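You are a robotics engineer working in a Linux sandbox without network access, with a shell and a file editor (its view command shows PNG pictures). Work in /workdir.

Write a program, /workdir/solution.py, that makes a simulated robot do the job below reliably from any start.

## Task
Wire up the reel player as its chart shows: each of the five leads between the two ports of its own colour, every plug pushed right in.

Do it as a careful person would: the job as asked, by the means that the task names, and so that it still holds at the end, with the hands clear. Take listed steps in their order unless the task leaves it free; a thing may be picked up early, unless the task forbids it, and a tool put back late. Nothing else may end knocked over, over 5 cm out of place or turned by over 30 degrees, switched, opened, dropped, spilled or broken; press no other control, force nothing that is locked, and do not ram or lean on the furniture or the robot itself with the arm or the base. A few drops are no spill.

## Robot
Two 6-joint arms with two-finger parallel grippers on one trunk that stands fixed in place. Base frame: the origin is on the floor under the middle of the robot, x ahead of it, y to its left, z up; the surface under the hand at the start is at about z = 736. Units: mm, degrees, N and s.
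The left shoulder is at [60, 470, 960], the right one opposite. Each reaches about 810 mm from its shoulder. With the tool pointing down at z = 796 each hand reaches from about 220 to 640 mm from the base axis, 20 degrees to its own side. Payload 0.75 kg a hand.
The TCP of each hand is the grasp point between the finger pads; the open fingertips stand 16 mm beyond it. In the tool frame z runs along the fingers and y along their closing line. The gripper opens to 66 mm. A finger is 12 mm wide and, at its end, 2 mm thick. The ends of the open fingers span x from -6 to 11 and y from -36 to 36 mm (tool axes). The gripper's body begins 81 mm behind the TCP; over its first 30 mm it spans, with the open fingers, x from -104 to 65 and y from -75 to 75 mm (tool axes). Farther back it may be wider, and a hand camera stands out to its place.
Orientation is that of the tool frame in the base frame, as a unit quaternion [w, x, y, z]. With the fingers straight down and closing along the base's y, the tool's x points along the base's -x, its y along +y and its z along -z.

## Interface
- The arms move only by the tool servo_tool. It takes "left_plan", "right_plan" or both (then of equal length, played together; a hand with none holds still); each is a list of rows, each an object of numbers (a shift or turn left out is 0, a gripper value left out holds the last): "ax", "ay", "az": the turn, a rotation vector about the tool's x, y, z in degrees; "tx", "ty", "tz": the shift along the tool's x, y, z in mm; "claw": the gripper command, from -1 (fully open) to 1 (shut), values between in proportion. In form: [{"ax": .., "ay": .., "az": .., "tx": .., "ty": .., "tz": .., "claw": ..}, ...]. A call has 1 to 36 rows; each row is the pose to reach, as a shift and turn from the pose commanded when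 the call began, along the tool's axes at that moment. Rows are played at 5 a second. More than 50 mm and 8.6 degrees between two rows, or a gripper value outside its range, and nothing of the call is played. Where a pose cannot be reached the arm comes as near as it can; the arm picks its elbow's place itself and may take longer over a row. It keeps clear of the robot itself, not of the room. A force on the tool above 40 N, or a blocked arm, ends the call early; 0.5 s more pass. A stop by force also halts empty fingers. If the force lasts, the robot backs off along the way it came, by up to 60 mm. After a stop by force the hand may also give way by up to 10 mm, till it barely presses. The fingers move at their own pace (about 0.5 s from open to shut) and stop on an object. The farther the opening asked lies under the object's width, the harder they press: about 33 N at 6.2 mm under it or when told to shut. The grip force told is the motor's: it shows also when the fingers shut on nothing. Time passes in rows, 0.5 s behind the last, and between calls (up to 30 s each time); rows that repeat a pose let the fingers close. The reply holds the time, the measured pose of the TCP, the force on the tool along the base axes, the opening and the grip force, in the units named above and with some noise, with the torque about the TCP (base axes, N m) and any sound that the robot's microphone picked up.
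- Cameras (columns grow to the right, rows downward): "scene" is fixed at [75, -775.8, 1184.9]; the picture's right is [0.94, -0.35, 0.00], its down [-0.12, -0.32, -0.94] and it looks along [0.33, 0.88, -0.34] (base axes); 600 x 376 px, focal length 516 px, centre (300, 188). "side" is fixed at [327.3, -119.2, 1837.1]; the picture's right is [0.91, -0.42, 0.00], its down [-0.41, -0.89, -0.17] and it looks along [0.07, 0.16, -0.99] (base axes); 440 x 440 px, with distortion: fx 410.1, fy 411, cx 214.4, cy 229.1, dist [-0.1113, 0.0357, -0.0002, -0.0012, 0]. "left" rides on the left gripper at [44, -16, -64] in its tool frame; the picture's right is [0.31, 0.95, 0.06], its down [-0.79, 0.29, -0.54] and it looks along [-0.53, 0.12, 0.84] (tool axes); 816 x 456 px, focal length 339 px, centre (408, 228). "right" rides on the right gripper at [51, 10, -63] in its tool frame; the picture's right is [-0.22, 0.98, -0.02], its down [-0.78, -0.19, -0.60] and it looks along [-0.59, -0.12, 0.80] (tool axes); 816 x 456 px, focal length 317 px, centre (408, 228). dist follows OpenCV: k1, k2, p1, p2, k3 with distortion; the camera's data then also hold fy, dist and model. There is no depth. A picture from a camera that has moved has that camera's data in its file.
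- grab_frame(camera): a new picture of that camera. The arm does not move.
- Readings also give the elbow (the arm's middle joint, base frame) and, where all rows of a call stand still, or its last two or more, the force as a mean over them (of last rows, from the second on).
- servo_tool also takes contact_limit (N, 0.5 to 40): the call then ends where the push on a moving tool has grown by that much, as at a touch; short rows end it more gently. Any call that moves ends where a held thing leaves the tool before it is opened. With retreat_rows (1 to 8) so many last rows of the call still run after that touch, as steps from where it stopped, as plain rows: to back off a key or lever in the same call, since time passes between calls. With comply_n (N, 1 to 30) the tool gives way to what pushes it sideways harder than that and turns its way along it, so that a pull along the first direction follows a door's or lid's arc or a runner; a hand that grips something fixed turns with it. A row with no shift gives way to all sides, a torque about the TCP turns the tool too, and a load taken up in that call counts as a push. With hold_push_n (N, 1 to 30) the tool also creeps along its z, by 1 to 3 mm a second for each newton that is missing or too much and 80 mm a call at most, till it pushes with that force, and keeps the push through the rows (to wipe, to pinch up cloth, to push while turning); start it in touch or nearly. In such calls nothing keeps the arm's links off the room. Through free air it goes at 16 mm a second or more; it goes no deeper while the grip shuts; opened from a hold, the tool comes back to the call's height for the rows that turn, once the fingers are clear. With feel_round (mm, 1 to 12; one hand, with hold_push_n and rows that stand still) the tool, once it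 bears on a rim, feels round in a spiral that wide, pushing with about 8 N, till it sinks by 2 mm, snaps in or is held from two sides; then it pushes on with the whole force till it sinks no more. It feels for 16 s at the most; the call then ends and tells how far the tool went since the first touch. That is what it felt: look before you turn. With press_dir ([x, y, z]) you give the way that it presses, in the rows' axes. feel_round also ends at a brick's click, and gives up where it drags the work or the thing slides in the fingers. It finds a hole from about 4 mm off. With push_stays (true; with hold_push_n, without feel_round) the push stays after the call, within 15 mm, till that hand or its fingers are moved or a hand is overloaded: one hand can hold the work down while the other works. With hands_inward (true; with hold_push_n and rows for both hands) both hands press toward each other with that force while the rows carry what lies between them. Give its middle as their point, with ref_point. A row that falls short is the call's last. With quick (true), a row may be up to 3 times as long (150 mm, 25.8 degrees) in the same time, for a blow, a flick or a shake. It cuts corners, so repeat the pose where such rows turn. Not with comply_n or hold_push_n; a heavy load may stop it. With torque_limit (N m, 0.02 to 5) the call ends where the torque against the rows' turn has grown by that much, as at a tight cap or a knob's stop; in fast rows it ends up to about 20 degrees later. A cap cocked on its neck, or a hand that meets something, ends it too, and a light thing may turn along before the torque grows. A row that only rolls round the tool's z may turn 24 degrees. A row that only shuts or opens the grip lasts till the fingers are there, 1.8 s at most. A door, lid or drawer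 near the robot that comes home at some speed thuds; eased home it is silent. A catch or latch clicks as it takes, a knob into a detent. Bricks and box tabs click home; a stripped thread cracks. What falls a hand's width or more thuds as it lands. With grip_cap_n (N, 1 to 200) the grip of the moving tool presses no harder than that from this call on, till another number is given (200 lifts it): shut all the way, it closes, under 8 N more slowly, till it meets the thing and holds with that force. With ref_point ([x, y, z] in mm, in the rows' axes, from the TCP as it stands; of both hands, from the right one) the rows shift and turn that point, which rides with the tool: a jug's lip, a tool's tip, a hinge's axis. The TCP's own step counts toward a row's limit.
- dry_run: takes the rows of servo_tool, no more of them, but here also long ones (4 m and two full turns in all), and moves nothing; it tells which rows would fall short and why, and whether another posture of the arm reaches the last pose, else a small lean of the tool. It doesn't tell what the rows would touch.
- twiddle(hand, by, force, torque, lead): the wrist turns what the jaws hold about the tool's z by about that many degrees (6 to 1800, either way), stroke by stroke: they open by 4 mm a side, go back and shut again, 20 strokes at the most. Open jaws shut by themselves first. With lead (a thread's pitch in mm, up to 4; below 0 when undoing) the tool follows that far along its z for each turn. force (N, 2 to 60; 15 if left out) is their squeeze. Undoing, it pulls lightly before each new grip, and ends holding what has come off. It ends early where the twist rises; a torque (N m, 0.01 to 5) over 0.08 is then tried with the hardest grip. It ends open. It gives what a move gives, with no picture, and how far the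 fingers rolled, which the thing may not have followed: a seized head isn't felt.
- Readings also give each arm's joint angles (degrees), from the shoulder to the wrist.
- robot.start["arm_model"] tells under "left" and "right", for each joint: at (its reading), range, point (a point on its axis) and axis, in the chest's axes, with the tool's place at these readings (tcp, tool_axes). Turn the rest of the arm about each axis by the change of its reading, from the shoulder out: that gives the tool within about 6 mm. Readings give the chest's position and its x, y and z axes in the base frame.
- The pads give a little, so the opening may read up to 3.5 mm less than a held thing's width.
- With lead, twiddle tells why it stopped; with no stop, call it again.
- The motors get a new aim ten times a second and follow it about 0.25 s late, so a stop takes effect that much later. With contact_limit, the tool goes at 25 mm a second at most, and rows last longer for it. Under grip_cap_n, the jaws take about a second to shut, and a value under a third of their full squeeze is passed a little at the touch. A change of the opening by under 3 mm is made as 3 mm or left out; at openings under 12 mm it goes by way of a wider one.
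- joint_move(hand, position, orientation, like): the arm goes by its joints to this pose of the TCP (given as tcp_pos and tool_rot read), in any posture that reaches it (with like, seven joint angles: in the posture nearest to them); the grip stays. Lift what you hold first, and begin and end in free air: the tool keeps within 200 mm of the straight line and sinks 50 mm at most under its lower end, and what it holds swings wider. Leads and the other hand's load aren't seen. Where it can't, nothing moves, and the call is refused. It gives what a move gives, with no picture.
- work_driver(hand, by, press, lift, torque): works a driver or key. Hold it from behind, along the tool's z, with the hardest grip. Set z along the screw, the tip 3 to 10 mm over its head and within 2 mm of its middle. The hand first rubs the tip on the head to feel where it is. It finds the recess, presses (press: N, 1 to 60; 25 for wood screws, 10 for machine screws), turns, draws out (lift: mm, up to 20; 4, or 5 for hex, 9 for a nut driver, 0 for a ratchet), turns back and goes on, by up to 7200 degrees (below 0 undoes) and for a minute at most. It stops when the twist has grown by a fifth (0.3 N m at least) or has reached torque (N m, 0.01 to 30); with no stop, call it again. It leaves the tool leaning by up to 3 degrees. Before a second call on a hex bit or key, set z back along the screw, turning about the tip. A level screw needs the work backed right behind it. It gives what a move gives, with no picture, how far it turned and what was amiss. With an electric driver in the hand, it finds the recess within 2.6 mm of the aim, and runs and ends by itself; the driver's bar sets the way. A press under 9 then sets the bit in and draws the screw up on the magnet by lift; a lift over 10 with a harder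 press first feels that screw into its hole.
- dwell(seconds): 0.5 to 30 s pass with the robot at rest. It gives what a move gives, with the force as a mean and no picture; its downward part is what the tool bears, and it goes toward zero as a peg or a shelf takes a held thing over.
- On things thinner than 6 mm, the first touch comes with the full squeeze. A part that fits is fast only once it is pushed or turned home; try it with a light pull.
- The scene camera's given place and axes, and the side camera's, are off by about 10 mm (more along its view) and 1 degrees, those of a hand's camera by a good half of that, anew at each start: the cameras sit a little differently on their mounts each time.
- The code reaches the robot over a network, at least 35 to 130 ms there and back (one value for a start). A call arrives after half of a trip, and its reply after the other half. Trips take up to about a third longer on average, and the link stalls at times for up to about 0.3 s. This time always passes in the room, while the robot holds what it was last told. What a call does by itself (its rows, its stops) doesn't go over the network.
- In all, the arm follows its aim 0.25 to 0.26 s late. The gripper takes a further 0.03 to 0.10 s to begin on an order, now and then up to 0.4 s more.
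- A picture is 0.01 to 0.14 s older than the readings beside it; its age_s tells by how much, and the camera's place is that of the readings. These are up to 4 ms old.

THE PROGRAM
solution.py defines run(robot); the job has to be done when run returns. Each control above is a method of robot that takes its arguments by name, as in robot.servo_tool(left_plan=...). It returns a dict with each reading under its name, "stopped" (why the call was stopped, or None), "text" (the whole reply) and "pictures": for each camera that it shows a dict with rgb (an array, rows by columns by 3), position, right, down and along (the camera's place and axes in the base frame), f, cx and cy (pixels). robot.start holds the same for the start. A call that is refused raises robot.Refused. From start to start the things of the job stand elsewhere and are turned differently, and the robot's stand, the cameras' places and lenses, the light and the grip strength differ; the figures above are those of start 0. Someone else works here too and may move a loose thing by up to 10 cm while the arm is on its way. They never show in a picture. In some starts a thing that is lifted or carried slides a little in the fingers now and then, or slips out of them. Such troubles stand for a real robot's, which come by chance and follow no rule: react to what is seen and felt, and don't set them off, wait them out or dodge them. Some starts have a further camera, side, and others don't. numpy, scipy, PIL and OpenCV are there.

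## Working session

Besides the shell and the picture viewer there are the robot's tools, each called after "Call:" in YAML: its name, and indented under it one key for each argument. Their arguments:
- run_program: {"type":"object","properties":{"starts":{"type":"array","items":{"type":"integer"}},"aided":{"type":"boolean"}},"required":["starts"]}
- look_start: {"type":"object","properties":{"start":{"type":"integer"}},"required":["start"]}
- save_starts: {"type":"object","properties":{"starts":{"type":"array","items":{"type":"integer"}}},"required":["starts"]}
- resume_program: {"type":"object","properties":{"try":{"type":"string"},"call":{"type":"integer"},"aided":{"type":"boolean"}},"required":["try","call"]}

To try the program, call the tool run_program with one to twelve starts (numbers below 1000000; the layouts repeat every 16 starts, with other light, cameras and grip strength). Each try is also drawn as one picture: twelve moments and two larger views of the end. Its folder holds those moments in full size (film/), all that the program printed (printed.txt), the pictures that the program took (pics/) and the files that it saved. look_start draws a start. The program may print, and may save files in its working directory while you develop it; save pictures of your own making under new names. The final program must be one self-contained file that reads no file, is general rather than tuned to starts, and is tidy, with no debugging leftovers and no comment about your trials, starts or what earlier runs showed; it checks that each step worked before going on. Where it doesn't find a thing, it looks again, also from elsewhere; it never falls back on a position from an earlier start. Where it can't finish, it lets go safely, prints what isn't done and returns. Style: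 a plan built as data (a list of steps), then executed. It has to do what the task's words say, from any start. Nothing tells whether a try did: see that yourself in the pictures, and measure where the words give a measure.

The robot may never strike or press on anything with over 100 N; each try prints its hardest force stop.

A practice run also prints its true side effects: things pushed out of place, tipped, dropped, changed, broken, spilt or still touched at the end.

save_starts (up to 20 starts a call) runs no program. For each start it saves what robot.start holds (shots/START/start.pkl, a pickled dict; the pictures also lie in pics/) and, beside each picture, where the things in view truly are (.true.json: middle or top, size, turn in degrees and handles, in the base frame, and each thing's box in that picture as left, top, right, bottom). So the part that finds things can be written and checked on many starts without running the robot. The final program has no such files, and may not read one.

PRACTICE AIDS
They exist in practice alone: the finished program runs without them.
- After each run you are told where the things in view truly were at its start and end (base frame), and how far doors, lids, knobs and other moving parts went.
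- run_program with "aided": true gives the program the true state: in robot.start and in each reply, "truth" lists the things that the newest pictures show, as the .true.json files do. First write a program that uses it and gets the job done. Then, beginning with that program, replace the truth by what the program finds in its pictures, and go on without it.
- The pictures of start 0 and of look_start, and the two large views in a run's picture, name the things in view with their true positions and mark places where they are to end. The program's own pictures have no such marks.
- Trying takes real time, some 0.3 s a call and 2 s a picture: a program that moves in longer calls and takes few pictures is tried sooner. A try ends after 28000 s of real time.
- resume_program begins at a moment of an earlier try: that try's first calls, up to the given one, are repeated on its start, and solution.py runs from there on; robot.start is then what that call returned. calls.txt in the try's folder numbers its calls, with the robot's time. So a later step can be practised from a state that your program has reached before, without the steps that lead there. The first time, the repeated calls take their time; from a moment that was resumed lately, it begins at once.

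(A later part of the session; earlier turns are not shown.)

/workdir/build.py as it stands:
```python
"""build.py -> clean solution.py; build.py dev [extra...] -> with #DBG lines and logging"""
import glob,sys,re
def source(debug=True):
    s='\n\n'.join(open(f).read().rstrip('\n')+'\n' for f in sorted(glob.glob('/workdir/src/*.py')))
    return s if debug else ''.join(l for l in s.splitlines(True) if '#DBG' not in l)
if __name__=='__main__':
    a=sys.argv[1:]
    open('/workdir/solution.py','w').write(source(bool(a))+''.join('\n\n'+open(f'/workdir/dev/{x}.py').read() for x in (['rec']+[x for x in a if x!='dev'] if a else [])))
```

```bash
cd /workdir && cat src/20_pictures.py src/40_plugs.py src/45_spotting.py
```

```text
# ---------------------------------------------------------------- pictures


def told_camera(picture):
    return pose_from_axes(picture["position"], [picture["right"], picture["down"], picture["along"]])


class View:
    """A picture of a hand camera, with the arm's joints and opening at that moment."""

    def __init__(self, arm, picture):
        self.arm, self.opening = arm, arm.opening
        self.rgb = np.asarray(picture["rgb"])
        self.focal = picture["f"]
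        self.centre = np.array([picture["cx"], picture["cy"]]) - 0.5
        exact = arm.chain.inverse(told_camera(picture) @ np.linalg.inv(arm.told_mount), arm.joints)
        self.joints = arm.joints if exact is None else exact

    @property
    def tool(self):
        return self.arm.model.forward(self.joints)

    @property
    def camera(self):
        return self.tool @ self.arm.mount

    def pixels(self, points):
        """Where points, given in the camera's own frame, lie in the picture."""
        return self.centre + self.focal * points[..., :2] / np.maximum(points[..., 2:], 1.0)

    def rays(self, pixels):
        return unit(np.insert((pixels - self.centre) / self.focal, 2, 1.0, axis=-1))

    def shows(self, pixels, margin=3):
        return np.all((pixels > margin) & (pixels < np.array(self.rgb.shape[1::-1]) - 1 - margin), axis=-1)


def blurred(image, width):
    return cv2.GaussianBlur(image.astype(np.float32), (0, 0), width)


def sample(image, pixels):
    if image.ndim == 3:
        return np.stack([sample(image[..., k], pixels) for k in range(image.shape[2])], axis=-1)
    return ndimage.map_coordinates(image, [pixels[..., 1], pixels[..., 0]], np.float32, order=1, mode="nearest")


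def outline(corners, spacing=3.0):
    """Points along the convex hull of pixels: their shares of each corner, and their outward normals."""
    hull = cv2.convexHull(corners.astype(np.float32), returnPoints=False).ravel()
    sides = corners[np.roll(hull, -1)] - corners[hull]
    ends = np.r_[0, np.cumsum(np.linalg.norm(sides, axis=1) + 1e-9)]
    count = int(np.clip(ends[-1] / spacing, 8, 400))
    marks = (np.arange(count) + 0.5) * ends[-1] / count
    side = np.searchsorted(ends, marks) - 1
    part = ((marks - ends[side]) / np.diff(ends)[side])[:, None]
    pick = np.eye(len(corners))
    return (1 - part) * pick[hull[side]] + part * pick[np.roll(hull, -1)[side]], unit(sides[side, ::-1] * [1, -1])


def find_edges(image, pixels, normals, reach, either=0.0):
    """How far along each normal the clearest near rise lies, and its strength; a fall counts by the share either."""
    marks = np.arange(-reach - 1, reach + 1.1, 0.5)
    profile = sample(image, pixels[:, None] + marks[:, None] * normals[:, None])
    rise = profile[:, 2:] - profile[:, :-2]
    rise = np.maximum(rise, -either * rise)
    before, middle, after = rise[:, :-2], rise[:, 1:-1], rise[:, 2:]
    marks = marks[2:-2]
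    peaks = np.where((middle >= before) & (middle > after), np.maximum(middle, 0), 0)
    best = np.arange(len(pixels)), np.argmax(peaks * np.exp(-(marks / reach) ** 2), axis=1)
    bend = np.minimum(before - 2 * middle + after, -1e-6)[best]
    return marks[best[1]] + np.clip(0.25 * (before - after)[best] / bend, -0.25, 0.25), peaks[best]
# ---------------------------------------------------------------- plugs
# A plug's frame lies in the front face of its body, with x along the metal tip. Pushed home, it is the port's frame.

# Sides of the body; its length, width and height; the boot's length and diameters; the tip's length, width and height.
SOUND_PLUG = (6, (26.7, 11.8, 11.8), (12.2, 8.25, 5.85), (13.0, 3.25, 3.25))
PLUG_SIZES = {
    "white": SOUND_PLUG,
    "yellow": (4, (28.8, 20.1, 11.0), (9.7, 7.8, 5.85), (8.7, 14.0, 4.5)),
    "blue": (4, (28.7, 16.2, 9.45), (9.7, 7.6, 5.9), (8.7, 12.0, 4.5)),
    "green": (8, (26.6, 12.1, 12.1), (12.2, 8.2, 5.8), (8.8, 5.0, 5.0)),
    "red": SOUND_PLUG,
}
CHROMA = {"red": (1, -0.6, -0.4), "yellow": (0.4, 0.6, -1), "green": (-0.6, 1, -0.4), "blue": (-1, 0, 1)}
DEGREES = np.repeat([1, np.pi / 180], 3)
SCATTER = np.vstack([np.zeros(6), np.random.default_rng(0).normal(size=(3000, 6))])


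def polygon(sides, width):
    turns = (np.arange(sides) + 0.5) * 2 * np.pi / sides
    return np.c_[np.sin(turns), np.cos(turns)] * width / 2


def rectangle(width, height, rounding):
    return polygon(12, 2 * rounding) + np.sign(polygon(12, 1)) * [width / 2 - rounding, height / 2 - rounding]


def solid(*sections):
    """The corners of a convex part, from pairs of a place along x and the section there."""
    return np.vstack([np.insert(section, 0, x, axis=1) for x, section in sections])


def bevelled(length, section, bevel):
    end = section * (1 - bevel / section.max(axis=0))
    return solid((-length, end), (bevel - length, section), (-bevel, section), (0, end))


def inside(corners, pixels, margin):
    faces = ConvexHull(corners, qhull_options="QJ").equations
    return (pixels @ faces[:, :2].T + faces[:, 2]).max(axis=1) < margin


def warmth(rgb):
    return np.log(rgb + 0.02) @ np.float32([0.5, 0.5, -1])


def paleness(rgb):
    """The white lead is both lighter and warmer than the table."""
    return np.log(rgb.mean(axis=-1) + 0.02) + 2.5 * warmth(rgb)


@dataclass
class Match:
    """A plug's pose, the share of its visible outline that the pictures bear out, and the share that is visible."""
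    frame: np.ndarray
    support: float = 0.0
    visible: float = 0.0


class PlugKind:
    """The plugs of one lead: body, boot, first bit of cable and metal tip."""

    def __init__(self, colour, scale):
        sides, (length, width, height), (boot, thick, thin), (tip, tip_width, tip_height) = PLUG_SIZES[colour]
        if sides == 4:
            body, blade = bevelled(length, rectangle(width, height, 1.2), 0.7), rectangle(tip_width, tip_height, 0.3)
            metal = solid((0, blade), (tip, blade))
        else:
            body, pin = bevelled(length, polygon(sides, width), 0.4), polygon(12, tip_width)
            metal = solid((0, pin), (tip - 0.7, pin), (tip, 0.7 * pin))
        self.parts = [scale * part for part in (
            body, solid((-length, polygon(16, thick)), (-length - boot, polygon(16, thin))),
            solid((-length - boot, polygon(12, 4.2)), (-length - boot - 10, polygon(12, 4.2))), metal)]
        self.colour, self.round, self.tip = colour, sides > 4, tip * scale
        self.length, self.width, self.height = np.ptp(self.parts[0], axis=0)
        self.middle, self.section = pose((-self.length / 2, 0, 0)), polygon(sides, self.width)

    def believes(self, match):
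        return match.visible > 0.4 and match.support > (0.64 if self.colour == "white" else 0.7)

    def edge_image(self, view):
        """The picture in a form that rises on the way out of such a plug."""
        rgb = blurred(view.rgb, 0.8) / view.arm.tint
        if self.colour == "white":
            return -rgb.mean(axis=2) * (1 + 2 * np.clip(warmth(rgb / 150), -0.05, 0.1))
        return -rgb @ np.float32(CHROMA[self.colour])

    def creases(self, eye):
        """Points on the edges between those faces of the body that are turned to the eye, and their directions."""
        front, back = solid((0, self.section)), solid((-self.length, self.section))
        middles = (front + np.roll(front, 1, axis=0)) / 2
        facing = (unit(eye - middles) * unit(middles)).sum(axis=1) > 0.2
        end = back if eye[0] < 0 else front
        edges = np.vstack([np.c_[front, back][facing & np.roll(facing, -1)], np.c_[end, np.roll(end, 1, axis=0)][facing]])
        return edges.reshape(-1, 2, 3)

    def outline(self, view, in_tool):
        """The visible points of the edges in the plug's frame, their normals in the picture,
        how far each may as well be a fall as a rise, and the share of the points that is visible."""
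        in_camera = between(view.arm.mount, in_tool)
        corners = [view.pixels(carry(in_camera, part)) for part in self.parts]
        white, found = self.colour == "white", []

        def add(points, normals, either, part):
            pixels = view.pixels(carry(in_camera, points))
            covered = np.any([inside(corners[other], pixels, 1) for other in {0, 1, 2} - {part}], axis=0)
            found.append(np.c_[points, normals, np.full(len(points), either)][~covered])

        for part in (0, 1, 3) if white else (0, 1):
            shares, normals = outline(corners[part], 2.0)
            add(shares @ self.parts[part], -normals if part == 3 else normals, 0.5 * white, part)
        for edge in self.creases(within(in_camera, (0, 0, 0))) if white else ():
            along = np.subtract(*view.pixels(carry(in_camera, edge)))
            points = np.linspace(*edge, 3 + int(min(np.linalg.norm(along), 200) / 6))[1:-1]
            add(points, np.tile(unit(along[::-1] * [1, -1]), (len(points), 1)), 1.0, 0)
        found = np.vstack(found)
        places = carry(in_camera, found[:, :3])
        seen = view.shows(view.pixels(places)) & ~behind_fingers(view, carry(view.arm.mount, 0.95 * places))
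        return found[seen, :3], found[seen, 3:5], found[seen, 5], seen.sum() / max(len(seen), 1)

    def fit(self, views, guess, spread, held=False):
        """The plug near the guess, which may be off by about spread (mm, degrees); if held, in the tool's frame."""
        images = [self.edge_image(view) for view in views]
        tools = [np.eye(4) if held else view.tool for view in views]
        middles = [between(tool @ view.arm.mount, guess @ self.middle) for view, tool in zip(views, tools)]
        spread = spread * DEGREES

        def frame(change):
            return guess @ self.middle @ screw(change * spread) @ np.linalg.inv(self.middle)

        def project(k, points, changes):
            steps = np.atleast_2d(changes) * spread
            turned = within(self.middle, points) @ Rotation.from_rotvec(-steps[:, 3:]).as_matrix()
            return views[k].pixels(carry(middles[k], turned + steps[:, None, :3]))

        def outlines(change):
            return [self.outline(view, between(tool, frame(change))) for view, tool in zip(views, tools)]

        def search(change, width, gap):
            changes, contrasts = change + width * SCATTER, [np.zeros((len(SCATTER), 1))]
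            for k, (points, normals, either, _) in enumerate(outlines(change)):
                few = slice(0, None, 1 + len(points) // 50)
                pixels, step = project(k, points[few], changes), gap * normals[few]
                rise = np.tanh((sample(images[k], pixels + step) - sample(images[k], pixels - step)) / 30)
                contrasts.append(np.maximum(rise, -either[few] * rise))
            return changes[np.argmax(np.hstack(contrasts).mean(axis=1) - 0.003 * (changes ** 2).sum(axis=1))]

        def refine(change):
            for reach in (5, 3, 2, 2):
                found, edges = outlines(change), []
                for k, (points, normals, either, _) in enumerate(found):
                    pixels = project(k, points, change)[0]
                    shift, strength = find_edges(images[k], pixels, normals, reach, either[:, None])
                    edges.append((k, points, normals, pixels + shift[:, None] * normals, strength))
                strength = np.concatenate([edge[-1] for edge in edges])
                if len(strength) < 12:
                    return Match(guess)
                weights = np.clip((strength - 3) / 5, 0, 1)

                def gaps(change):
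                    return np.concatenate([((project(k, points, change)[0] - seen) * normals).sum(axis=1)
                                           for k, points, normals, seen, _ in edges])

                def misfit(change):
                    return np.r_[softened(weights * gaps(change), reach / 3), change]

                change = least_squares(misfit, change, max_nfev=8).x
            support = np.mean(weights * np.exp(-gaps(change) ** 2))
            return Match(frame(change), support, max(visible for *_, visible in found))

        starts = np.zeros(6), search(search(np.zeros(6), 1.0, 4.0), 0.35, 2.0)
        return max(map(refine, starts), key=lambda match: match.support)
# ---------------------------------------------------------------- spotting loose plugs

BODY = np.array([-18.0, 0, 0])  # the middle of a plug's body and boot


def plan_view(view, places):
    """The colours that a picture shows at these places, with the table near 1, and where it shows them at all."""
    in_camera = within(view.camera, places)
    pixels = view.pixels(in_camera)
    shown = view.shows(pixels) & (in_camera[..., 2] > 20) & ~behind_fingers(view, within(view.tool, places), 0.5)
    rgb = sample(blurred(view.rgb, 0.7), pixels) / view.arm.tint
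    return rgb / (np.percentile(rgb[shown], 65) + 1 if shown.any() else 1), shown


def has_colour(rgb, colour):
    hue, saturation = hue_and_saturation(rgb)
    if colour == "white":
        return (saturation < 0.3) & (rgb.max(axis=-1) > 0.3)
    return (hue_distance(hue, colour) < 24) & (saturation > 0.42) & (rgb.max(axis=-1) > 0.12)


def lead_mask(rgb, colour):
    """From 0 to 1: where a plan view of 1 mm shows a lead of this colour."""
    if colour != "white":
        return np.float32(has_colour(rgb, colour))
    pale = np.where(hue_and_saturation(rgb)[1] < 0.3, paleness(blurred(rgb, 0.7)), -0.1)
    disc = cv2.getStructuringElement(cv2.MORPH_ELLIPSE, (21, 21))
    return np.tanh(cv2.morphologyEx(pale, cv2.MORPH_TOPHAT, disc) / 0.15) * has_colour(rgb, colour)


def likeness(kind, rgb, shown):
    """For each cell of a plan view of 1 mm: how much it looks like a plug's front, and the plug's yaw."""
    mask = blurred(lead_mask(rgb, kind.colour) * shown, 0.8)
    bright = blurred(np.log(rgb.max(axis=2) + 0.1), 0.8)
    cells = np.argwhere(ndimage.maximum_filter(ndimage.minimum_filter(mask, 5), 9) > 0.4)
    half, body, boot = kind.width / 2, np.linspace(3 - kind.length, -2, 4), [-kind.length - 7, -kind.length - 12]
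    yaws, values = np.arange(0, 360, 8), []
    for yaw in yaws:
        def probe(image, along, across):
            steps = np.rint(np.array(list(itertools.product(along, across))) @ pose(yaw=-yaw)[:2, :2]).astype(int)
            return image[tuple(np.clip(cells[:, None] + steps, 0, np.array(shown.shape) - 1).T)].mean(axis=0)

        value = (0.7 * probe(mask, body, [2.5 - half, 0, half - 2.5]) + 0.3 * probe(mask, boot, [0])
                 - 0.6 * probe(mask, body, [-half - 4, half + 4]) - 0.4 * probe(mask, boot, [-7, 7])
                 - 0.5 * probe(mask, [7, 11], [-1, 1]))
        if kind.colour == "white":
            pin = np.minimum(probe(bright, [8, 11], [-5, 5]), probe(bright, body, [0])) - probe(bright, [8, 11], [0])
            value *= 0.5 + 0.5 * np.tanh(pin / 0.2)
        values.append(value)
    score, heading = np.zeros((2, *shown.shape))
    score[tuple(cells.T)], heading[tuple(cells.T)] = np.max(values, axis=0), yaws[np.argmax(values, axis=0)]
    return score, heading


def filled(view, kind, frame):
    """The share of a plug's body that has the lead's colour in the picture."""
    points = carry(frame, list(itertools.product(np.linspace(2 - kind.length, -2, 12), (-3, 0, 3), [1])))
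    rgb = sample(view.rgb, view.pixels(within(view.camera, points))) / view.arm.tint
    seen = ~behind_fingers(view, within(view.tool, points))
    return np.sum(seen & has_colour(rgb / 150, kind.colour)) / max(seen.sum(), 1)


def distinct(matches):
    """The best of each heap of matches that lie on the same plug, the best first."""
    kept = []
    for match in sorted(matches, key=lambda match: -match.support * (2 + match.visible)):
        if all(np.linalg.norm(carry(match.frame, BODY) - carry(other.frame, BODY)) > 20 for other in kept):
            kept.append(match)
    return kept


def spot_plugs(view, kind, table, centre, reach):
    """The plugs of one kind that lie on the table within reach of the centre, as far as one picture tells."""
    grid = np.moveaxis(np.mgrid[-reach:reach, -reach:reach], 0, -1) + centre[:2]
    places = np.insert(grid, 2, table + kind.height / 2, axis=2)
    score, yaws = likeness(kind, *plan_view(view, places))
    matches = []
    for _ in range(10 if kind.colour == "white" else 6):
        cell = np.unravel_index(score.argmax(), score.shape)
        if score[cell] < 0.35:
            break
        match = kind.fit([view], pose(places[cell], yaws[cell]), (2.5, 1.5, 1.5, 8, 2, 4))
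        if kind.believes(match) and filled(view, kind, match.frame) > 0.6:
            matches.append(match)
        score[np.linalg.norm(places - places[cell], axis=2) < 10] = 0
    return distinct(matches)
```

```bash
cd /workdir && python3 build.py dev && cat off.py show.py mkres.py
```

```text
"""offline access: everything of src/ plus logs of tries"""
import build,sys,pickle,json,glob,time
open('/workdir/_lib.py','w').write(build.source())
import _lib
from _lib import *
from kin import load
from mont import mont
np.set_printoptions(precision=2,suppress=True,linewidth=200)
_lib.dbg=print
class Stub:
    def __init__(s,st): s.start=st
def views(d):
    L=load(d);r=Stub(L[1][1].get('start',L[0][2]));A={h:Arm(r,h) for h in('left','right')};V=[];n=0
    for name,kw,o in L:
        n+=name not in('note','start')
        if 'left_tcp_pos' in o:
            for a in A.values(): a.read(o)
        if name=='grab_frame' and kw['camera'] in A:
            p=dict(o['pictures'][kw['camera']]);p['rgb']=cv2.imread(o['file'])[...,::-1].copy();V.append(View(A[kw['camera']],p));V[-1].truth=o.get('truth');V[-1].n=n
    return A,V
def bgr(v,g=.75): return np.ascontiguousarray((255*(v.rgb[...,::-1]/255)**g).astype('u1'))
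def crop(v,px,size=120,z=3,c=None,col=(0,255,0)):
    c=np.round((px.min(0)+px.max(0))/2 if c is None else c)-size//2
    im=cv2.warpAffine(bgr(v),np.array([[z,0,-c[0]*z],[0,z,-c[1]*z]],float),(int(size*z),int(size*z)),flags=cv2.INTER_CUBIC)
    for p in px: cv2.circle(im,tuple(np.round((p-c)*z*16).astype(int).tolist()),8,col,-1,cv2.LINE_AA,4)
    return np.ascontiguousarray(im[::-1,::-1])
def cal(d):
    A,V=views(d);N={}
    for n,k,o in load(d):
        if n=='note' and 'cal' in k: N=k
    for a,(c,m,t) in zip(A.values(),N['cal']): a.correction,a.mount,a.tint,a.model=c,m,t,a.chain.corrected(c)
    return A,{v.n:v for v in V},N,{c:PlugKind(c,N['scale']) for c in COLOURS}
def overlay(v,K,F,size=130,z=3,held=False):
    T=F if held else between(v.tool,F);P=K.outline(v,T)[0];C=between(v.arm.mount,T)
    return crop(v,v.pixels(carry(C,P)),size,z,c=v.pixels(carry(C,(-14,0,0))))
"""show.py RUN cols scale n1 n2 ... : pictures by my call numbers (nearest at or before n); negative scale = central crop"""
import sys,cv2,numpy as np
from kin import load
from mont import mont
F={};n=0
for name,kw,o in load('runs/'+sys.argv[1]):
    n+=name not in('note','start')
    if name=='grab_frame': F[n]=o['file']
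ims=[];L=[];sc=float(sys.argv[3])
for x in sys.argv[4:]:
    k=max(k for k in F if k<=int(x));i=cv2.imread(F[k]);hand='left' in F[k] or 'right' in F[k]
    if hand: i=i[::-1,::-1]
    if hand and sc<0: i=i[:400,208:608]
    ims.append(np.ascontiguousarray((255*(i/255)**.8).astype('u1')));L.append(k)
mont(ims,int(sys.argv[2]),'v/m.png',abs(sc),L)
"""mkres.py RUN CALL -> dev/state.py : calibration and aims at that moment"""
import sys,base64
from off import *
L=load('runs/'+sys.argv[1]);N=int(sys.argv[2]);st=L[0][2];A={h:Arm(Stub(st),h) for h in('left','right')};n=0;notes={}
for name,kw,o in L:
    n+=name not in('note','start')
    if n>N: break
    if name=='note': notes.update(kw)
    if 'left_tcp_pos' in o:
        for h,a in A.items():
            a.read(o)
            if h+'_plan' in kw:
                r=kw[h+'_plan'][-1];a.aim=a.aim@screw(np.array([r.get(k,0) for k in("tx","ty","tz","ax","ay","az")])*DEGREES)
                if o['stopped'] or 'out of reach' in o['text']: a.start_afresh()
notes.update(aims=[a.aim for a in A.values()],start={k:v for k,v in st.items() if k!='truth'})
open('dev/state.py','w').write('import base64\nSTATE=pickle.loads(base64.b64decode(%r))\n'%base64.b64encode(pickle.dumps(notes)).decode()+'''
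def restore(robot):
    now=robot.start;robot=Rec(robot);robot.start=STATE['start'];job=Job(robot)
    for a,(c,m,t),aim in zip(job.arms,STATE['cal'],STATE['aims']):
        a.correction,a.mount,a.tint,a.model=c,m,t,a.chain.corrected(c);a.read(now if 'left_tcp_pos' in now else robot.dwell(seconds=.5));a.start_afresh();a.aim=aim
    job.ports=[Port(*p) for p in STATE['ports']];job.scale,job.table=STATE['scale'],STATE['table'];job.kinds={c:PlugKind(c,job.scale) for c in COLOURS}
    REC.note(**STATE)
    return robot,job
def extra(o): return [l for l in o['text'].split('\\n') if not l.startswith(('left_','right_','chest','time_s','left joints','right joints'))]
''')
```

Call:
run_program:
  starts: [1]

```text
start 1: the program ran to its end; ended at 1731 s after 1513 calls; force stops 4, the hardest at 40 N; side effects: none; picture: runs/017_start1/film.png
truly, at the start (base frame, mm): red sound lead middle [301.0, -83.0, 741.0]; red sound plug middle [427.0, -84.0, 744.0], turned -101.0 degrees; red sound plug middle [409.0, -149.0, 744.0], turned -103.0 degrees; blue usb lead middle [316.0, -53.0, 742.0]; blue usb plug middle [401.0, 37.0, 743.0], turned -61.0 degrees; blue usb plug middle [437.0, -25.0, 743.0], turned -60.0 degrees; white sound lead middle [265.0, 198.0, 741.0]; white sound plug middle [385.0, 237.0, 744.0], turned -89.0 degrees; white sound plug middle [387.0, 165.0, 744.0], turned -89.0 degrees; green power lead middle [358.0, -361.0, 741.0]; green power plug middle [439.0, -270.0, 744.0], turned -54.0 degrees; green power plug middle [481.0, -328.0, 744.0], turned -54.0 degrees; yellow video lead middle [324.0, 333.0, 741.0]; yellow video plug middle [444.0, 364.0, 744.0], turned -92.0 degrees; yellow video plug middle [442.0, 292.0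, 744.0], turned -92.0 degrees; tiny paintbrush middle [348.0, -439.0, 780.0], turned 97.0 degrees
truly, at the end (base frame, mm): red sound lead middle [453.0, -173.0, 769.0]; red sound plug middle [548.0, -293.0, 779.0], turned -84.0 degrees; red sound plug middle [517.0, -37.0, 779.0], turned -83.0 degrees; blue usb lead middle [419.0, -78.0, 761.0]; blue usb plug middle [503.0, 53.0, 778.0], turned -83.0 degrees; blue usb plug middle [524.0, -116.0, 778.0], turned -83.0 degrees; white sound lead middle [372.0, 245.0, 758.0]; white sound plug middle [466.0, 371.0, 778.0], turned -83.0 degrees; white sound plug middle [494.0, 144.0, 778.0], turned -83.0 degrees; green power lead middle [413.0, -107.0, 757.0]; green power plug middle [508.0, 8.0, 779.0], turned -82.0 degrees; green power plug middle [535.0, -203.0, 778.0], turned -83.0 degrees; yellow video lead middle [375.0, 156.0, 757.0]; yellow video plug middle [479.0, 249.0, 779.0], turned -83.0 degrees; yellow video plug middle [497.0, 99.0, 778.0], turned -84.0 degrees; tiny paintbrush middle [348.0, -439.0, 780.0], turned 97.0 degrees
```

```bash
cd /workdir && cat runs/017_start1/printed.txt; grep -E "STEP|SETBACK|PRESS|STOPPED|RELAY|seated| grip|cal" runs/017_start1/dbg.txt
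```

```text
[0 0s] STEP steady the left arm
[1 1s] STEP steady the right arm
[2 2s] STEP find the left fingers
[15 16s] STEP find the right fingers
[28 31s] STEP find the ports
[83 121s] cal [0.1 0.2 0.2 0.1 0.1 0.1 0.1 0.1 0.1 0.1] [5, 6, 12, 10, 9, 10, 9, 10, 10, 5] 1.0311475736556466 [518.8 47.5 777.0 6.2 -0.0 0.0]
[83 121s] STEP find the plugs
[96 140s] STEP plug blue 4
[118 173s]  grip left 35 -13 29
[148 205s]  PRESS blue left 35 push 17.0 [-0.6 -1.0 0.3] True
[158 216s]  seated blue 0 [-0.5 -0.0 0.7 -0.2 0.8 -1.2] 0.70 1.00
[158 216s] STEP plug white 2
[180 242s]  grip left 30 -13 19
[208 272s]  PRESS white left 30 push 12.0 [-1.2 -0.3 1.0] True
[218 282s]  seated white 0 [-0.4 0.6 0.7 -1.1 1.4 0.6] 0.70 1.00
[218 282s] STEP plug yellow 3
[240 308s]  grip left 15 -13 16
[270 344s]  PRESS yellow left 15 push 17.0 [-0.8 -0.6 0.0] True
[280 354s]  seated yellow 0 [-1.0 0.0 0.6 -0.3 1.8 -1.1] 0.75 1.00
[280 354s] STEP plug blue 7
[303 383s]  grip right 25 -13 19
[330 414s]  PRESS blue right 25 push 16.0 [0.0 -0.4 0.2] True
[340 423s]  seated blue 0 [0.1 0.5 -0.3 0.1 1.1 1.6] 0.81 1.00
[340 423s] STEP plug red 6
[362 449s]  grip right 35 -13 22
[389 480s]  PRESS red right 35 push 14.0 [0.9 -0.5 -0.7] True
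[399 490s]  seated red 0 [-0.1 0.8 -0.3 -0.2 -0.3 -0.3] 0.95 1.00
[399 490s] STEP plug green 5
[416 510s]  RELAY right 10 -13 18 [-124.0 -183.3 5.8 0.0 -0.0 0.0]
[453 565s]  grip right 20 -21 3
[483 602s]  STOPPED stopped in row 1 (right hand): the force on the tool passed its limit at 40 N (the readings are from after the stop); the commanded pose is now the measured one [7.3 0.1 3.0] False
[491 609s]  STOPPED stopped in row 1 (right hand): the force on the tool passed its limit at 40 N (the readings are from after the stop); the commanded pose is now the measured one [7.6 0.0 1.4] False
[497 614s]  STOPPED stopped in row 1 (right hand): the force on the tool passed its limit at 40 N (the readings are from after the stop); the commanded pose is now the measured one [7.7 0.4 1.3] False
[505 621s]  STOPPED stopped in row 1 (right hand): the force on the tool passed its limit at 40 N (the readings are from after the stop); the commanded pose is now the measured one [11.4 0.0 2.0] True
[514 630s]  seated green 0 [-1.2 0.8 0.3 -0.0 -3.5 -4.0] 0.94 1.00
[514 630s] STEP plug green 8
[536 657s]  grip right 25 -13 19
[569 695s]  PRESS green right 25 push 26.0 [0.6 -1.0 -1.2] True
[579 705s]  seated green 0 [-0.2 0.7 -0.5 -0.1 1.0 10.6] 0.94 1.00
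[579 705s] STEP plug red 9
[601 732s]  grip right 25 -13 12
[633 769s]  PRESS red right 25 push 18.0 [2.1 -0.4 -1.3] True
[643 779s]  seated red 0 [-0.1 0.7 -0.7 -0.9 -0.9 0.9] 0.92 1.00
[643 779s] STEP plug yellow 1
[666 809s]  grip left 35 -13 16
[774 913s] SETBACK the plug does not go into the port
[784 930s] STEP plug yellow 1
[805 957s]  grip left 35 -13 16
[907 1055s] SETBACK the plug does not go into the port
[917 1072s] STEP plug yellow 1
[936 1097s]  grip left 35 -13 16
[1026 1186s] SETBACK the plug does not go into the port
[1036 1206s] STEP plug white 0
[1057 1232s]  grip left 15 -13 20
[1121 1299s]  PRESS white left 15 push 14.0 [0.3 -0.2 0.8] True
[1131 1308s]  seated white 0 [-1.3 -0.1 1.6 0.1 -0.7 2.4] 0.66 1.00
[1131 1308s] STEP plug white 0
[1137 1314s]  seated white 0 [-1.1 -0.1 1.5 0.2 -0.6 2.3] 0.68 1.00
[1137 1314s] STEP plug yellow 1
[1159 1341s]  grip left 35 -13 16
[1249 1431s] SETBACK the plug does not go into the port
[1259 1448s] STEP plug yellow 1
[1278 1472s]  grip left 30 -13 19
[1338 1536s] SETBACK the plug does not go into the port
[1348 1554s] STEP plug yellow 1
[1367 1578s]  grip left 35 -13 16
[1450 1660s]  PRESS yellow left 35 push 11.0 [-0.4 -0.4 1.0] True
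[1460 1671s]  seated yellow 0 [-1.1 -0.2 1.2 -0.3 -0.6 -0.3] 0.87 1.00
[1460 1671s] STEP plug white 2
[1466 1677s]  seated white 0 [-0.6 0.4 0.6 -0.8 1.3 1.4] 0.69 1.00
[1466 1677s] STEP plug yellow 3
[1472 1682s]  seated yellow 0 [-1.5 -0.0 1.1 -1.1 1.2 0.1] 0.77 1.00
[1472 1682s] STEP plug blue 4
[1478 1688s]  seated blue 0 [-0.9 -0.1 0.9 -0.1 1.0 -1.6] 0.75 1.00
[1478 1688s] STEP plug green 5
[1487 1704s]  seated green 0 [-1.4 0.9 0.1 0.9 -0.6 -1.3] 0.95 1.00
[1487 1704s] STEP plug red 6
[1493 1709s]  seated red 0 [0.1 0.8 -0.4 0.4 0.3 -0.5] 0.96 1.00
[1493 1709s] STEP plug blue 7
[1499 1715s]  seated blue 0 [0.0 0.5 -0.4 0.4 1.2 0.8] 0.85 1.00
[1499 1715s] STEP plug green 8
[1505 1720s]  seated green 0 [-0.1 0.6 -0.9 -0.4 1.1 11.1] 0.94 1.00
[1505 1720s] STEP plug red 9
[1511 1726s]  seated red 0 [-0.5 0.8 -0.2 -1.0 -1.5 1.8] 0.92 1.00
[1511 1726s] STEP clear the hands
```

View /workdir/runs/017_start1/film.png

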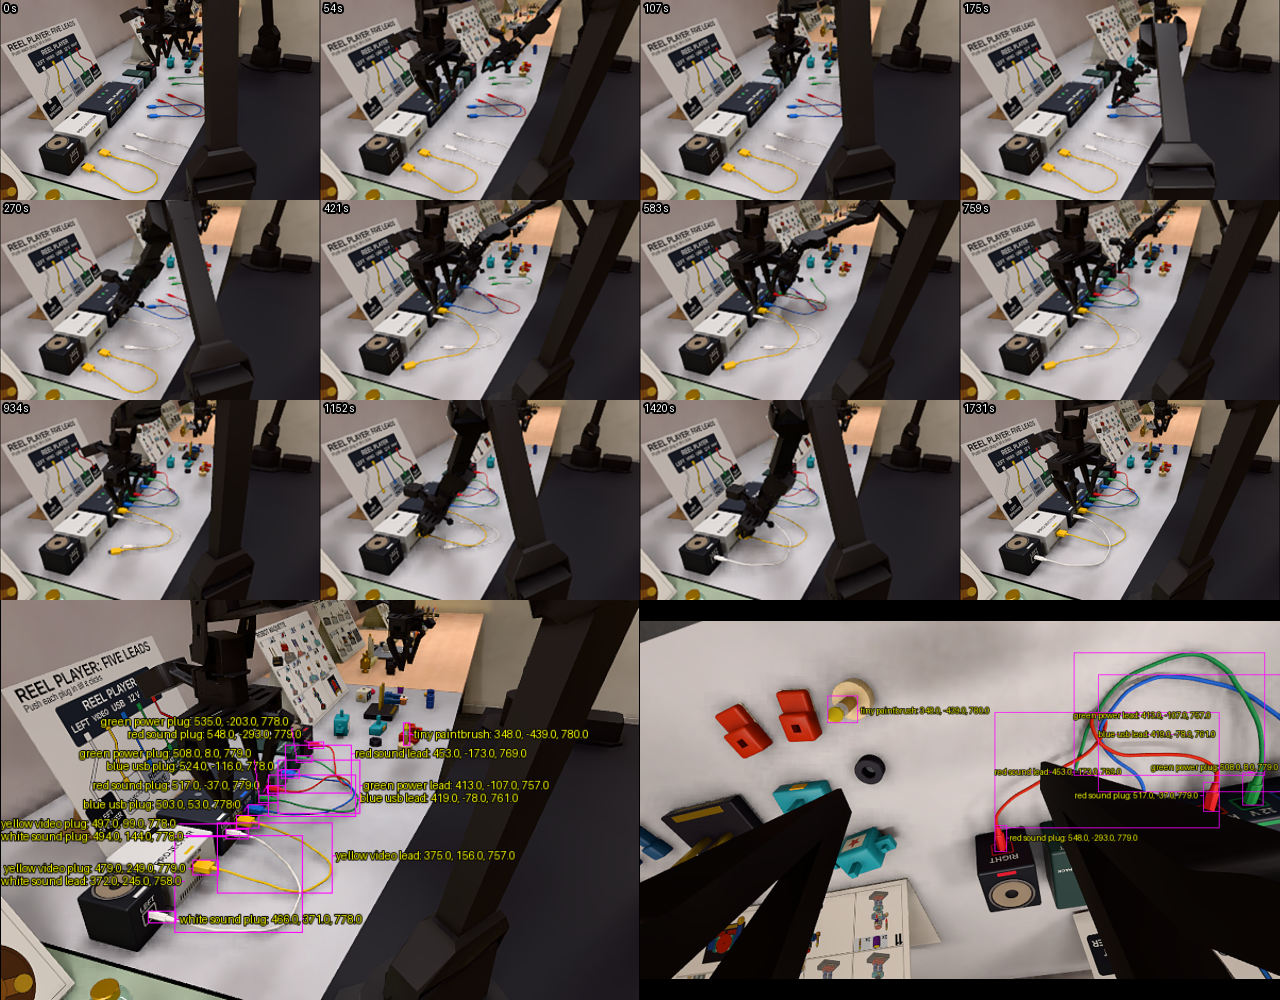

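```bash
cd /workdir && awk '/STEP plug yellow 1/{c++} c==1' runs/017_start1/dbg.txt | head -125
```

```text
[643 779s] STEP plug yellow 1
[648 786s]  spot (-24 343 45 | 0.95 1.00)
[655 796s]  port 2 [0.3 0.3 0.3]
[660 802s]  plug [0.7 1.3 0.5 0.6 0.8 1.9] 0.91 1.00
[663 806s]  plug [-1.0 -0.2 1.2 0.2 -1.4 0.7] 0.87 1.00
[666 809s]  plug [0.3 -0.1 -0.2 -0.1 0.2 -1.1] 0.85 1.00
[666 809s]  lies [-24.9 344.1 6.4 45.8 -0.8 0.8]
[666 809s]  grip left 35 -13 16
[671 815s]  astride [0.1 1.2 0.8] [-5.0 1.0 8.0] [-0.2 -0.2 -0.2 -0.3 0.6 -1.2] 0.82
[672 817s]  shut 19.9 -0.7 [-1.5 0.0 -1.2 0.0 -0.4 0.0]
[678 825s]  held [-1.0 -0.1 -0.7 0.0 -0.6 -0.4] 0.88 0.88
[681 829s]  held [-1.0 -0.1 -0.5 -0.1 -0.0 -0.4] 0.93 0.93
[683 832s]     0.0 [-0.8 0.7 -2.8] [-0.1 -0.2] [-8  8  4] 
[684 832s]     2.0 [-0.9 0.1 -2.5] [-0.3 -0.4] [-4  0 -6] 
[685 833s]     4.0 [-0.8 -0.6 -2.1] [0.0 -0.2] [-5 -3 -7] 
[686 834s]     6.0 [-0.9 -0.6 -2.1] [-0.0 -0.2] [-5 -5 -6] 
[687 835s]     8.0 [-0.9 -0.5 -2.0] [-0.6 -0.3] [-7 -3 -8] 
[688 835s]     10.0 [-0.8 -0.5 -2.0] [-0.3 -0.1] [-5 -8 -7] 
[689 836s]     12.0 [-0.8 -0.6 -2.0] [-0.3 -0.4] [-11   0 -10] 
[690 837s]     0.0 [-1.7 0.8 -5.4] [0.0 -0.2] [-1  1  4] 
[693 839s]  held [-1.0 -0.1 -0.6 -0.1 -0.2 -0.2] 0.94 0.94
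[695 842s]     0.0 [-0.9 1.0 -2.7] [0.1 -0.2] [-8  7  4] 
[696 843s]     2.0 [-1.1 0.1 -2.9] [-0.2 -0.4] [-3 -1 -7] 
[697 844s]     4.0 [-1.0 -0.2 -2.7] [-0.2 -0.3] [ 2 -8 -8] 
[698 844s]     6.0 [-1.0 -0.1 -2.6] [-0.4 -0.3] [-2 -4 -9] 
[699 845s]     8.0 [-1.0 0.0 -2.4] [-0.2 -0.3] [-8 -3 -8] 
[700 846s]     10.0 [-1.0 -0.0 -2.4] [-0.3 -0.3] [-9 -2 -8] 
[701 847s]     12.0 [-0.8 -0.2 -2.2] [-0.0 -0.2] [-13  -3  -6] 
[702 848s]     0.0 [-1.3 -0.5 -3.4] [-0.4 -0.1] [ 1 -1  3] 
[705 850s]  held [-1.1 -0.1 -0.5 -0.3 0.2 -0.2] 0.92 0.92
[707 853s]     0.0 [-1.0 0.1 -4.2] [-0.0 -0.2] [-8  6  4] 
[708 854s]     2.0 [-1.0 -0.0 -4.3] [-0.0 -0.4] [-2 -1 -8] 
[709 854s]     4.0 [-1.0 -0.1 -4.0] [-0.5 -0.2] [  3  -9 -10] 
[710 855s]     6.0 [-0.9 -0.2 -3.7] [-0.3 -0.4] [-8  1 -8] 
[711 856s]     8.0 [-0.9 -0.3 -3.7] [-0.1 -0.4] [-6 -4 -6] 
[712 857s]     10.0 [-0.9 -0.4 -3.7] [-0.4 -0.3] [-4 -9 -6] 
[713 858s]     12.0 [-0.9 -0.4 -3.6] [-0.5 -0.3] [-9 -2 -8] 
[714 859s]     0.0 [-1.6 0.4 -5.0] [-0.3 0.1] [-1  1  3] 
[717 861s]  held [-1.0 -0.1 -0.5 -0.2 -0.1 -0.3] 0.92 0.92
[719 864s]     0.0 [0.1 -0.5 -0.2] [-0.0 0.0] [-8  5  6] 
[720 864s]     2.0 [0.6 -0.7 -0.3] [-0.1 -0.2] [-3  1 -6] 
[721 865s]     4.0 [1.1 -0.7 -0.2] [-0.3 -0.2] [ 0 -7 -8] 
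[722 866s]     6.0 [1.4 -0.9 -0.1] [-0.0 -0.2] [-5 -4 -9] 
[723 867s]     8.0 [1.8 -0.4 -0.0] [-0.4 -0.2] [ -5  -3 -10] 
[724 868s]     10.0 [2.1 -0.2 0.1] [-0.6 -0.1] [ -8  -2 -12] 
[725 868s]     12.0 [2.1 -0.3 0.1] [-0.4 -0.2] [-11  -1 -12] 
[726 869s]     0.0 [2.2 0.0 0.2] [-0.1 -0.1] [ 1 -2 -3] 
[729 871s]  held [-1.7 -0.3 0.2 -0.1 1.7 -0.6] 0.89 0.89
[731 875s]     0.0 [-1.6 1.6 -2.9] [-0.2 -0.5] [-9  7  4] 
[732 876s]     2.0 [-1.6 1.4 -3.0] [-0.2 -0.4] [-1 -3 -8] 
[733 876s]     4.0 [-1.6 1.4 -3.0] [-0.2 -0.4] [  0  -7 -10] 
[734 877s]     6.0 [-1.6 1.4 -2.6] [-0.2 -0.2] [ 0 -8 -8] 
[735 878s]     8.0 [-1.6 1.3 -2.7] [-0.2 -0.2] [-3 -8 -8] 
[736 878s]     10.0 [-1.6 1.3 -2.6] [-0.2 -0.3] [-4 -6 -9] 
[737 879s]     12.0 [-1.5 1.2 -2.5] [-0.3 -0.3] [-9 -4 -8] 
[738 880s]     0.0 [-2.0 1.1 -4.1] [-0.1 0.0] [ 1 -1  3] 
[741 883s]  held [-1.3 -0.1 0.2 -0.1 2.1 -0.1] 0.91 0.91
[743 886s]     0.0 [-1.2 -1.2 -3.3] [-0.2 -0.2] [-9  6  5] 
[744 886s]     2.0 [-1.2 -1.7 -3.2] [-0.1 -0.5] [-3  0 -8] 
[745 887s]     4.0 [-1.0 -2.0 -2.7] [-0.3 -0.1] [-1 -4 -7] 
[746 888s]     6.0 [-1.1 -2.0 -2.8] [-0.3 -0.2] [-5 -3 -6] 
[747 889s]     8.0 [-1.0 -2.0 -2.9] [-0.2 -0.2] [-4 -6 -8] 
[748 889s]     10.0 [-1.0 -2.2 -2.8] [-0.3 -0.2] [-6 -6 -9] 
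[749 890s]     12.0 [-1.0 -2.3 -2.6] [-0.1 -0.3] [-11  -5  -8] 
[750 891s]     0.0 [-1.3 -1.7 -4.6] [0.0 -0.0] [1 2 3] 
[753 893s]  held [-1.2 -0.1 0.1 0.0 1.8 -0.4] 0.92 0.92
[755 896s]     0.0 [-1.2 1.3 -6.1] [-0.0 -0.4] [-8  5  6] 
[756 897s]     2.0 [-1.2 0.2 -6.1] [0.0 -0.3] [-4 -2 -5] 
[757 898s]     4.0 [-1.2 0.2 -6.1] [-0.1 -0.4] [-4 -3 -8] 
[758 898s]     6.0 [-1.2 0.0 -5.8] [-0.1 -0.1] [-2 -7 -8] 
[759 899s]     8.0 [-1.1 -0.0 -5.6] [-0.1 -0.5] [-10   0  -8] 
[760 900s]     10.0 [-1.1 -0.1 -5.4] [-0.1 -0.3] [-7 -6 -8] 
[761 901s]     12.0 [-1.1 -0.1 -5.4] [-0.1 -0.3] [ -6  -8 -11] 
[762 902s]     0.0 [-1.3 0.2 -6.3] [-0.4 0.0] [-1  0  2] 
[765 904s]  held [-1.4 -0.1 0.1 0.0 1.9 -0.4] 0.88 0.88
[767 907s]     0.0 [-0.4 -0.7 0.8] [-0.1 -0.4] [-6  6  5] 
[768 908s]     2.0 [0.1 -0.6 0.9] [-0.1 -0.0] [ 4 -9 -9] 
[769 909s]     4.0 [0.3 -0.6 1.0] [-0.0 -0.4] [-1 -3 -9] 
[770 910s]     6.0 [0.6 -0.5 1.0] [-0.1 -0.4] [ -1  -7 -10] 
[771 910s]     8.0 [0.8 -0.4 1.2] [-0.1 -0.2] [ -1  -7 -11] 
[772 911s]     10.0 [0.9 -0.5 1.3] [-0.4 -0.3] [ -8   0 -11] 
[773 912s]     12.0 [1.3 -0.4 1.5] [-0.1 -0.3] [ -9  -3 -11] 
[774 913s]     0.0 [1.4 -0.0 1.7] [0.0 0.0] [ 4 -4 -4] 
[774 913s] SETBACK the plug does not go into the port
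```

```bash
cd /workdir && grep -E "STEP| port|PRESS" runs/017_start1/dbg.txt | head -60; sed -n '/^\[1367/,/^\[1460/p' runs/017_start1/dbg.txt | tail -42
```

```text
[0 0s] STEP steady the left arm
[1 1s] STEP steady the right arm
[2 2s] STEP find the left fingers
[15 16s] STEP find the right fingers
[28 31s] STEP find the ports
[83 121s] STEP find the plugs
[96 140s] STEP plug blue 4
[107 161s]  port 2 [-0.4 0.4 0.3]
[148 205s]  PRESS blue left 35 push 17.0 [-0.6 -1.0 0.3] True
[158 216s] STEP plug white 2
[169 230s]  port 2 [0.4 0.3 -0.1]
[208 272s]  PRESS white left 30 push 12.0 [-1.2 -0.3 1.0] True
[218 282s] STEP plug yellow 3
[229 296s]  port 2 [0.3 0.4 -0.1]
[270 344s]  PRESS yellow left 15 push 17.0 [-0.8 -0.6 0.0] True
[280 354s] STEP plug blue 7
[292 372s]  port 2 [-0.2 0.7 -0.4]
[330 414s]  PRESS blue right 25 push 16.0 [0.0 -0.4 0.2] True
[340 423s] STEP plug red 6
[351 436s]  port 2 [-0.8 0.7 0.2]
[389 480s]  PRESS red right 35 push 14.0 [0.9 -0.5 -0.7] True
[399 490s] STEP plug green 5
[442 552s]  port 2 [-0.5 0.9 0.3]
[514 630s] STEP plug green 8
[525 644s]  port 2 [-0.4 0.6 -0.3]
[569 695s]  PRESS green right 25 push 26.0 [0.6 -1.0 -1.2] True
[579 705s] STEP plug red 9
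[590 719s]  port 2 [-0.9 0.6 -0.1]
[633 769s]  PRESS red right 25 push 18.0 [2.1 -0.4 -1.3] True
[643 779s] STEP plug yellow 1
[655 796s]  port 2 [0.3 0.3 0.3]
[774 913s] SETBACK the plug does not go into the port
[784 930s] STEP plug yellow 1
[794 944s]  port 2 [0.2 0.3 0.4]
[907 1055s] SETBACK the plug does not go into the port
[917 1072s] STEP plug yellow 1
[927 1085s]  port 2 [0.2 0.4 0.4]
[1026 1186s] SETBACK the plug does not go into the port
[1036 1206s] STEP plug white 0
[1046 1220s]  port 2 [-0.3 -0.1 0.5]
[1121 1299s]  PRESS white left 15 push 14.0 [0.3 -0.2 0.8] True
[1131 1308s] STEP plug white 0
[1137 1314s] STEP plug yellow 1
[1148 1328s]  port 2 [-0.1 0.1 0.6]
[1249 1431s] SETBACK the plug does not go into the port
[1259 1448s] STEP plug yellow 1
[1269 1461s]  port 2 [0.3 0.3 0.2]
[1338 1536s] SETBACK the plug does not go into the port
[1348 1554s] STEP plug yellow 1
[1358 1567s]  port 2 [-0.1 0.2 0.5]
[1450 1660s]  PRESS yellow left 35 push 11.0 [-0.4 -0.4 1.0] True
[1460 1671s] STEP plug white 2
[1466 1677s] STEP plug yellow 3
[1472 1682s] STEP plug blue 4
[1478 1688s] STEP plug green 5
[1487 1704s] STEP plug red 6
[1493 1709s] STEP plug blue 7
[1499 1715s] STEP plug green 8
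[1505 1720s] STEP plug red 9
[1511 1726s] STEP clear the hands
[1397 1612s]     0.0 [-0.6 0.0 -6.6] [-0.4 0.0] [-1 -1  4] 
[1400 1615s]  held [-0.1 -0.0 -0.6 0.1 -0.1 -0.3] 0.91 0.91
[1402 1618s]     0.0 [-0.4 1.9 -2.1] [0.1 -0.1] [-7  6  4] 
[1403 1619s]     0.0 [-0.7 1.8 -3.9] [-0.0 0.2] [ 0 -1  4] 
[1406 1621s]  held [-0.8 -0.2 -0.5 0.1 -0.6 -0.6] 0.88 0.89
[1408 1624s]     0.0 [-1.1 1.3 -4.2] [-0.4 -0.4] [-9  6  5] 
[1409 1625s]     0.0 [-1.4 0.3 -6.2] [-0.5 -0.1] [ 1 -1  3] 
[1412 1627s]  held [-0.4 -0.1 -0.5 0.1 -0.3 -0.2] 0.91 0.91
[1414 1630s]     0.0 [-1.0 -1.6 -3.0] [-0.2 -0.1] [-7  7  4] 
[1415 1630s]     2.0 [-1.1 -1.8 -3.2] [-0.4 -0.1] [-4  0 -7] 
[1416 1631s]     4.0 [-1.2 -1.9 -3.2] [-0.3 -0.1] [-3 -5 -7] 
[1417 1632s]     6.0 [-1.1 -1.8 -3.0] [-0.3 -0.2] [-5 -1 -8] 
[1418 1633s]     8.0 [-1.2 -1.9 -3.0] [-0.3 -0.2] [-6 -3 -9] 
[1419 1634s]     10.0 [-1.1 -1.9 -3.0] [-0.5 -0.3] [ -8  -2 -10] 
[1420 1634s]     12.0 [-1.0 -1.9 -2.8] [-0.3 -0.2] [-12  -2  -8] 
[1421 1635s]     0.0 [-0.6 -2.4 -3.5] [-0.2 0.1] [-2 -1  4] 
[1424 1637s]  held [-0.4 -0.1 -0.5 -0.1 -0.1 -0.2] 0.90 0.90
[1426 1640s]     0.0 [-0.7 0.1 -5.4] [-0.2 -0.2] [-9  5  5] 
[1427 1641s]     2.0 [-0.7 -0.0 -5.5] [-0.4 -0.2] [-2 -1 -7] 
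[1428 1642s]     4.0 [-0.7 -0.1 -5.5] [-0.2 -0.2] [-6  1 -8] 
[1429 1643s]     6.0 [-0.7 -0.2 -5.5] [-0.5 -0.4] [-7  0 -8] 
[1430 1643s]     8.0 [-0.7 -0.1 -5.5] [-0.2 -0.1] [-9 -3 -7] 
[1431 1644s]     10.0 [-0.8 -0.1 -5.5] [-0.4 -0.2] [-11  -2  -8] 
[1432 1645s]     12.0 [-0.7 -0.3 -5.5] [-0.5 -0.2] [-13  -2  -7] 
[1433 1646s]     0.0 [-1.1 -0.0 -6.4] [-0.1 -0.1] [-4  2  4] 
[1436 1648s]  held [-0.2 -0.1 -0.6 -0.1 -0.1 -0.2] 0.90 0.90
[1438 1651s]     0.0 [0.4 -0.2 0.8] [0.0 -0.1] [-9  7  5] 
[1439 1652s]     2.0 [1.1 -0.7 0.4] [-0.6 -0.3] [-4 -1 -5] 
[1440 1652s]     4.0 [1.6 -0.9 1.2] [-0.2 -0.2] [-5 -3 -7] 
[1441 1653s]     6.0 [1.6 -0.9 1.2] [-0.3 -0.2] [ -7   0 -10] 
[1442 1654s]     8.0 [1.9 -0.8 1.1] [-0.5 -0.1] [-9 -2 -9] 
[1443 1655s]     10.0 [2.2 -0.7 1.0] [-0.7 -0.2] [ -9  -2 -10] 
[1444 1656s]     12.0 [3.0 -0.2 1.3] [0.1 -0.1] [-9 -3 -9] 
[1445 1656s]     5.0 [3.8 -0.3 1.1] [-0.2 0.0] [-16   9   9] 
[1446 1657s]     6.0 [4.2 -0.4 1.1] [-0.3 0.0] [-20   9  11] 
[1447 1658s]     9.0 [5.5 -0.5 1.1] [-0.0 0.1] [-17   8   7] 
[1448 1659s]     10.0 [7.5 -0.6 0.8] [-0.3 0.2] [-17   4   6] click
[1449 1660s]     8.0 [8.6 -0.4 1.0] [-0.4 0.1] [-17   7   8] click
[1450 1660s]     8.0 [8.6 -0.4 1.0] [-0.4 0.1] [-18   6   7] click
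[1450 1660s]  PRESS yellow left 35 push 11.0 [-0.4 -0.4 1.0] True
[1451 1661s]     0.0 [8.7 -0.1 1.0] [-0.2 0.1] [-11   8   5] click
[1460 1671s]  seated yellow 0 [-1.1 -0.2 1.2 -0.3 -0.6 -0.3] 0.87 1.00
```

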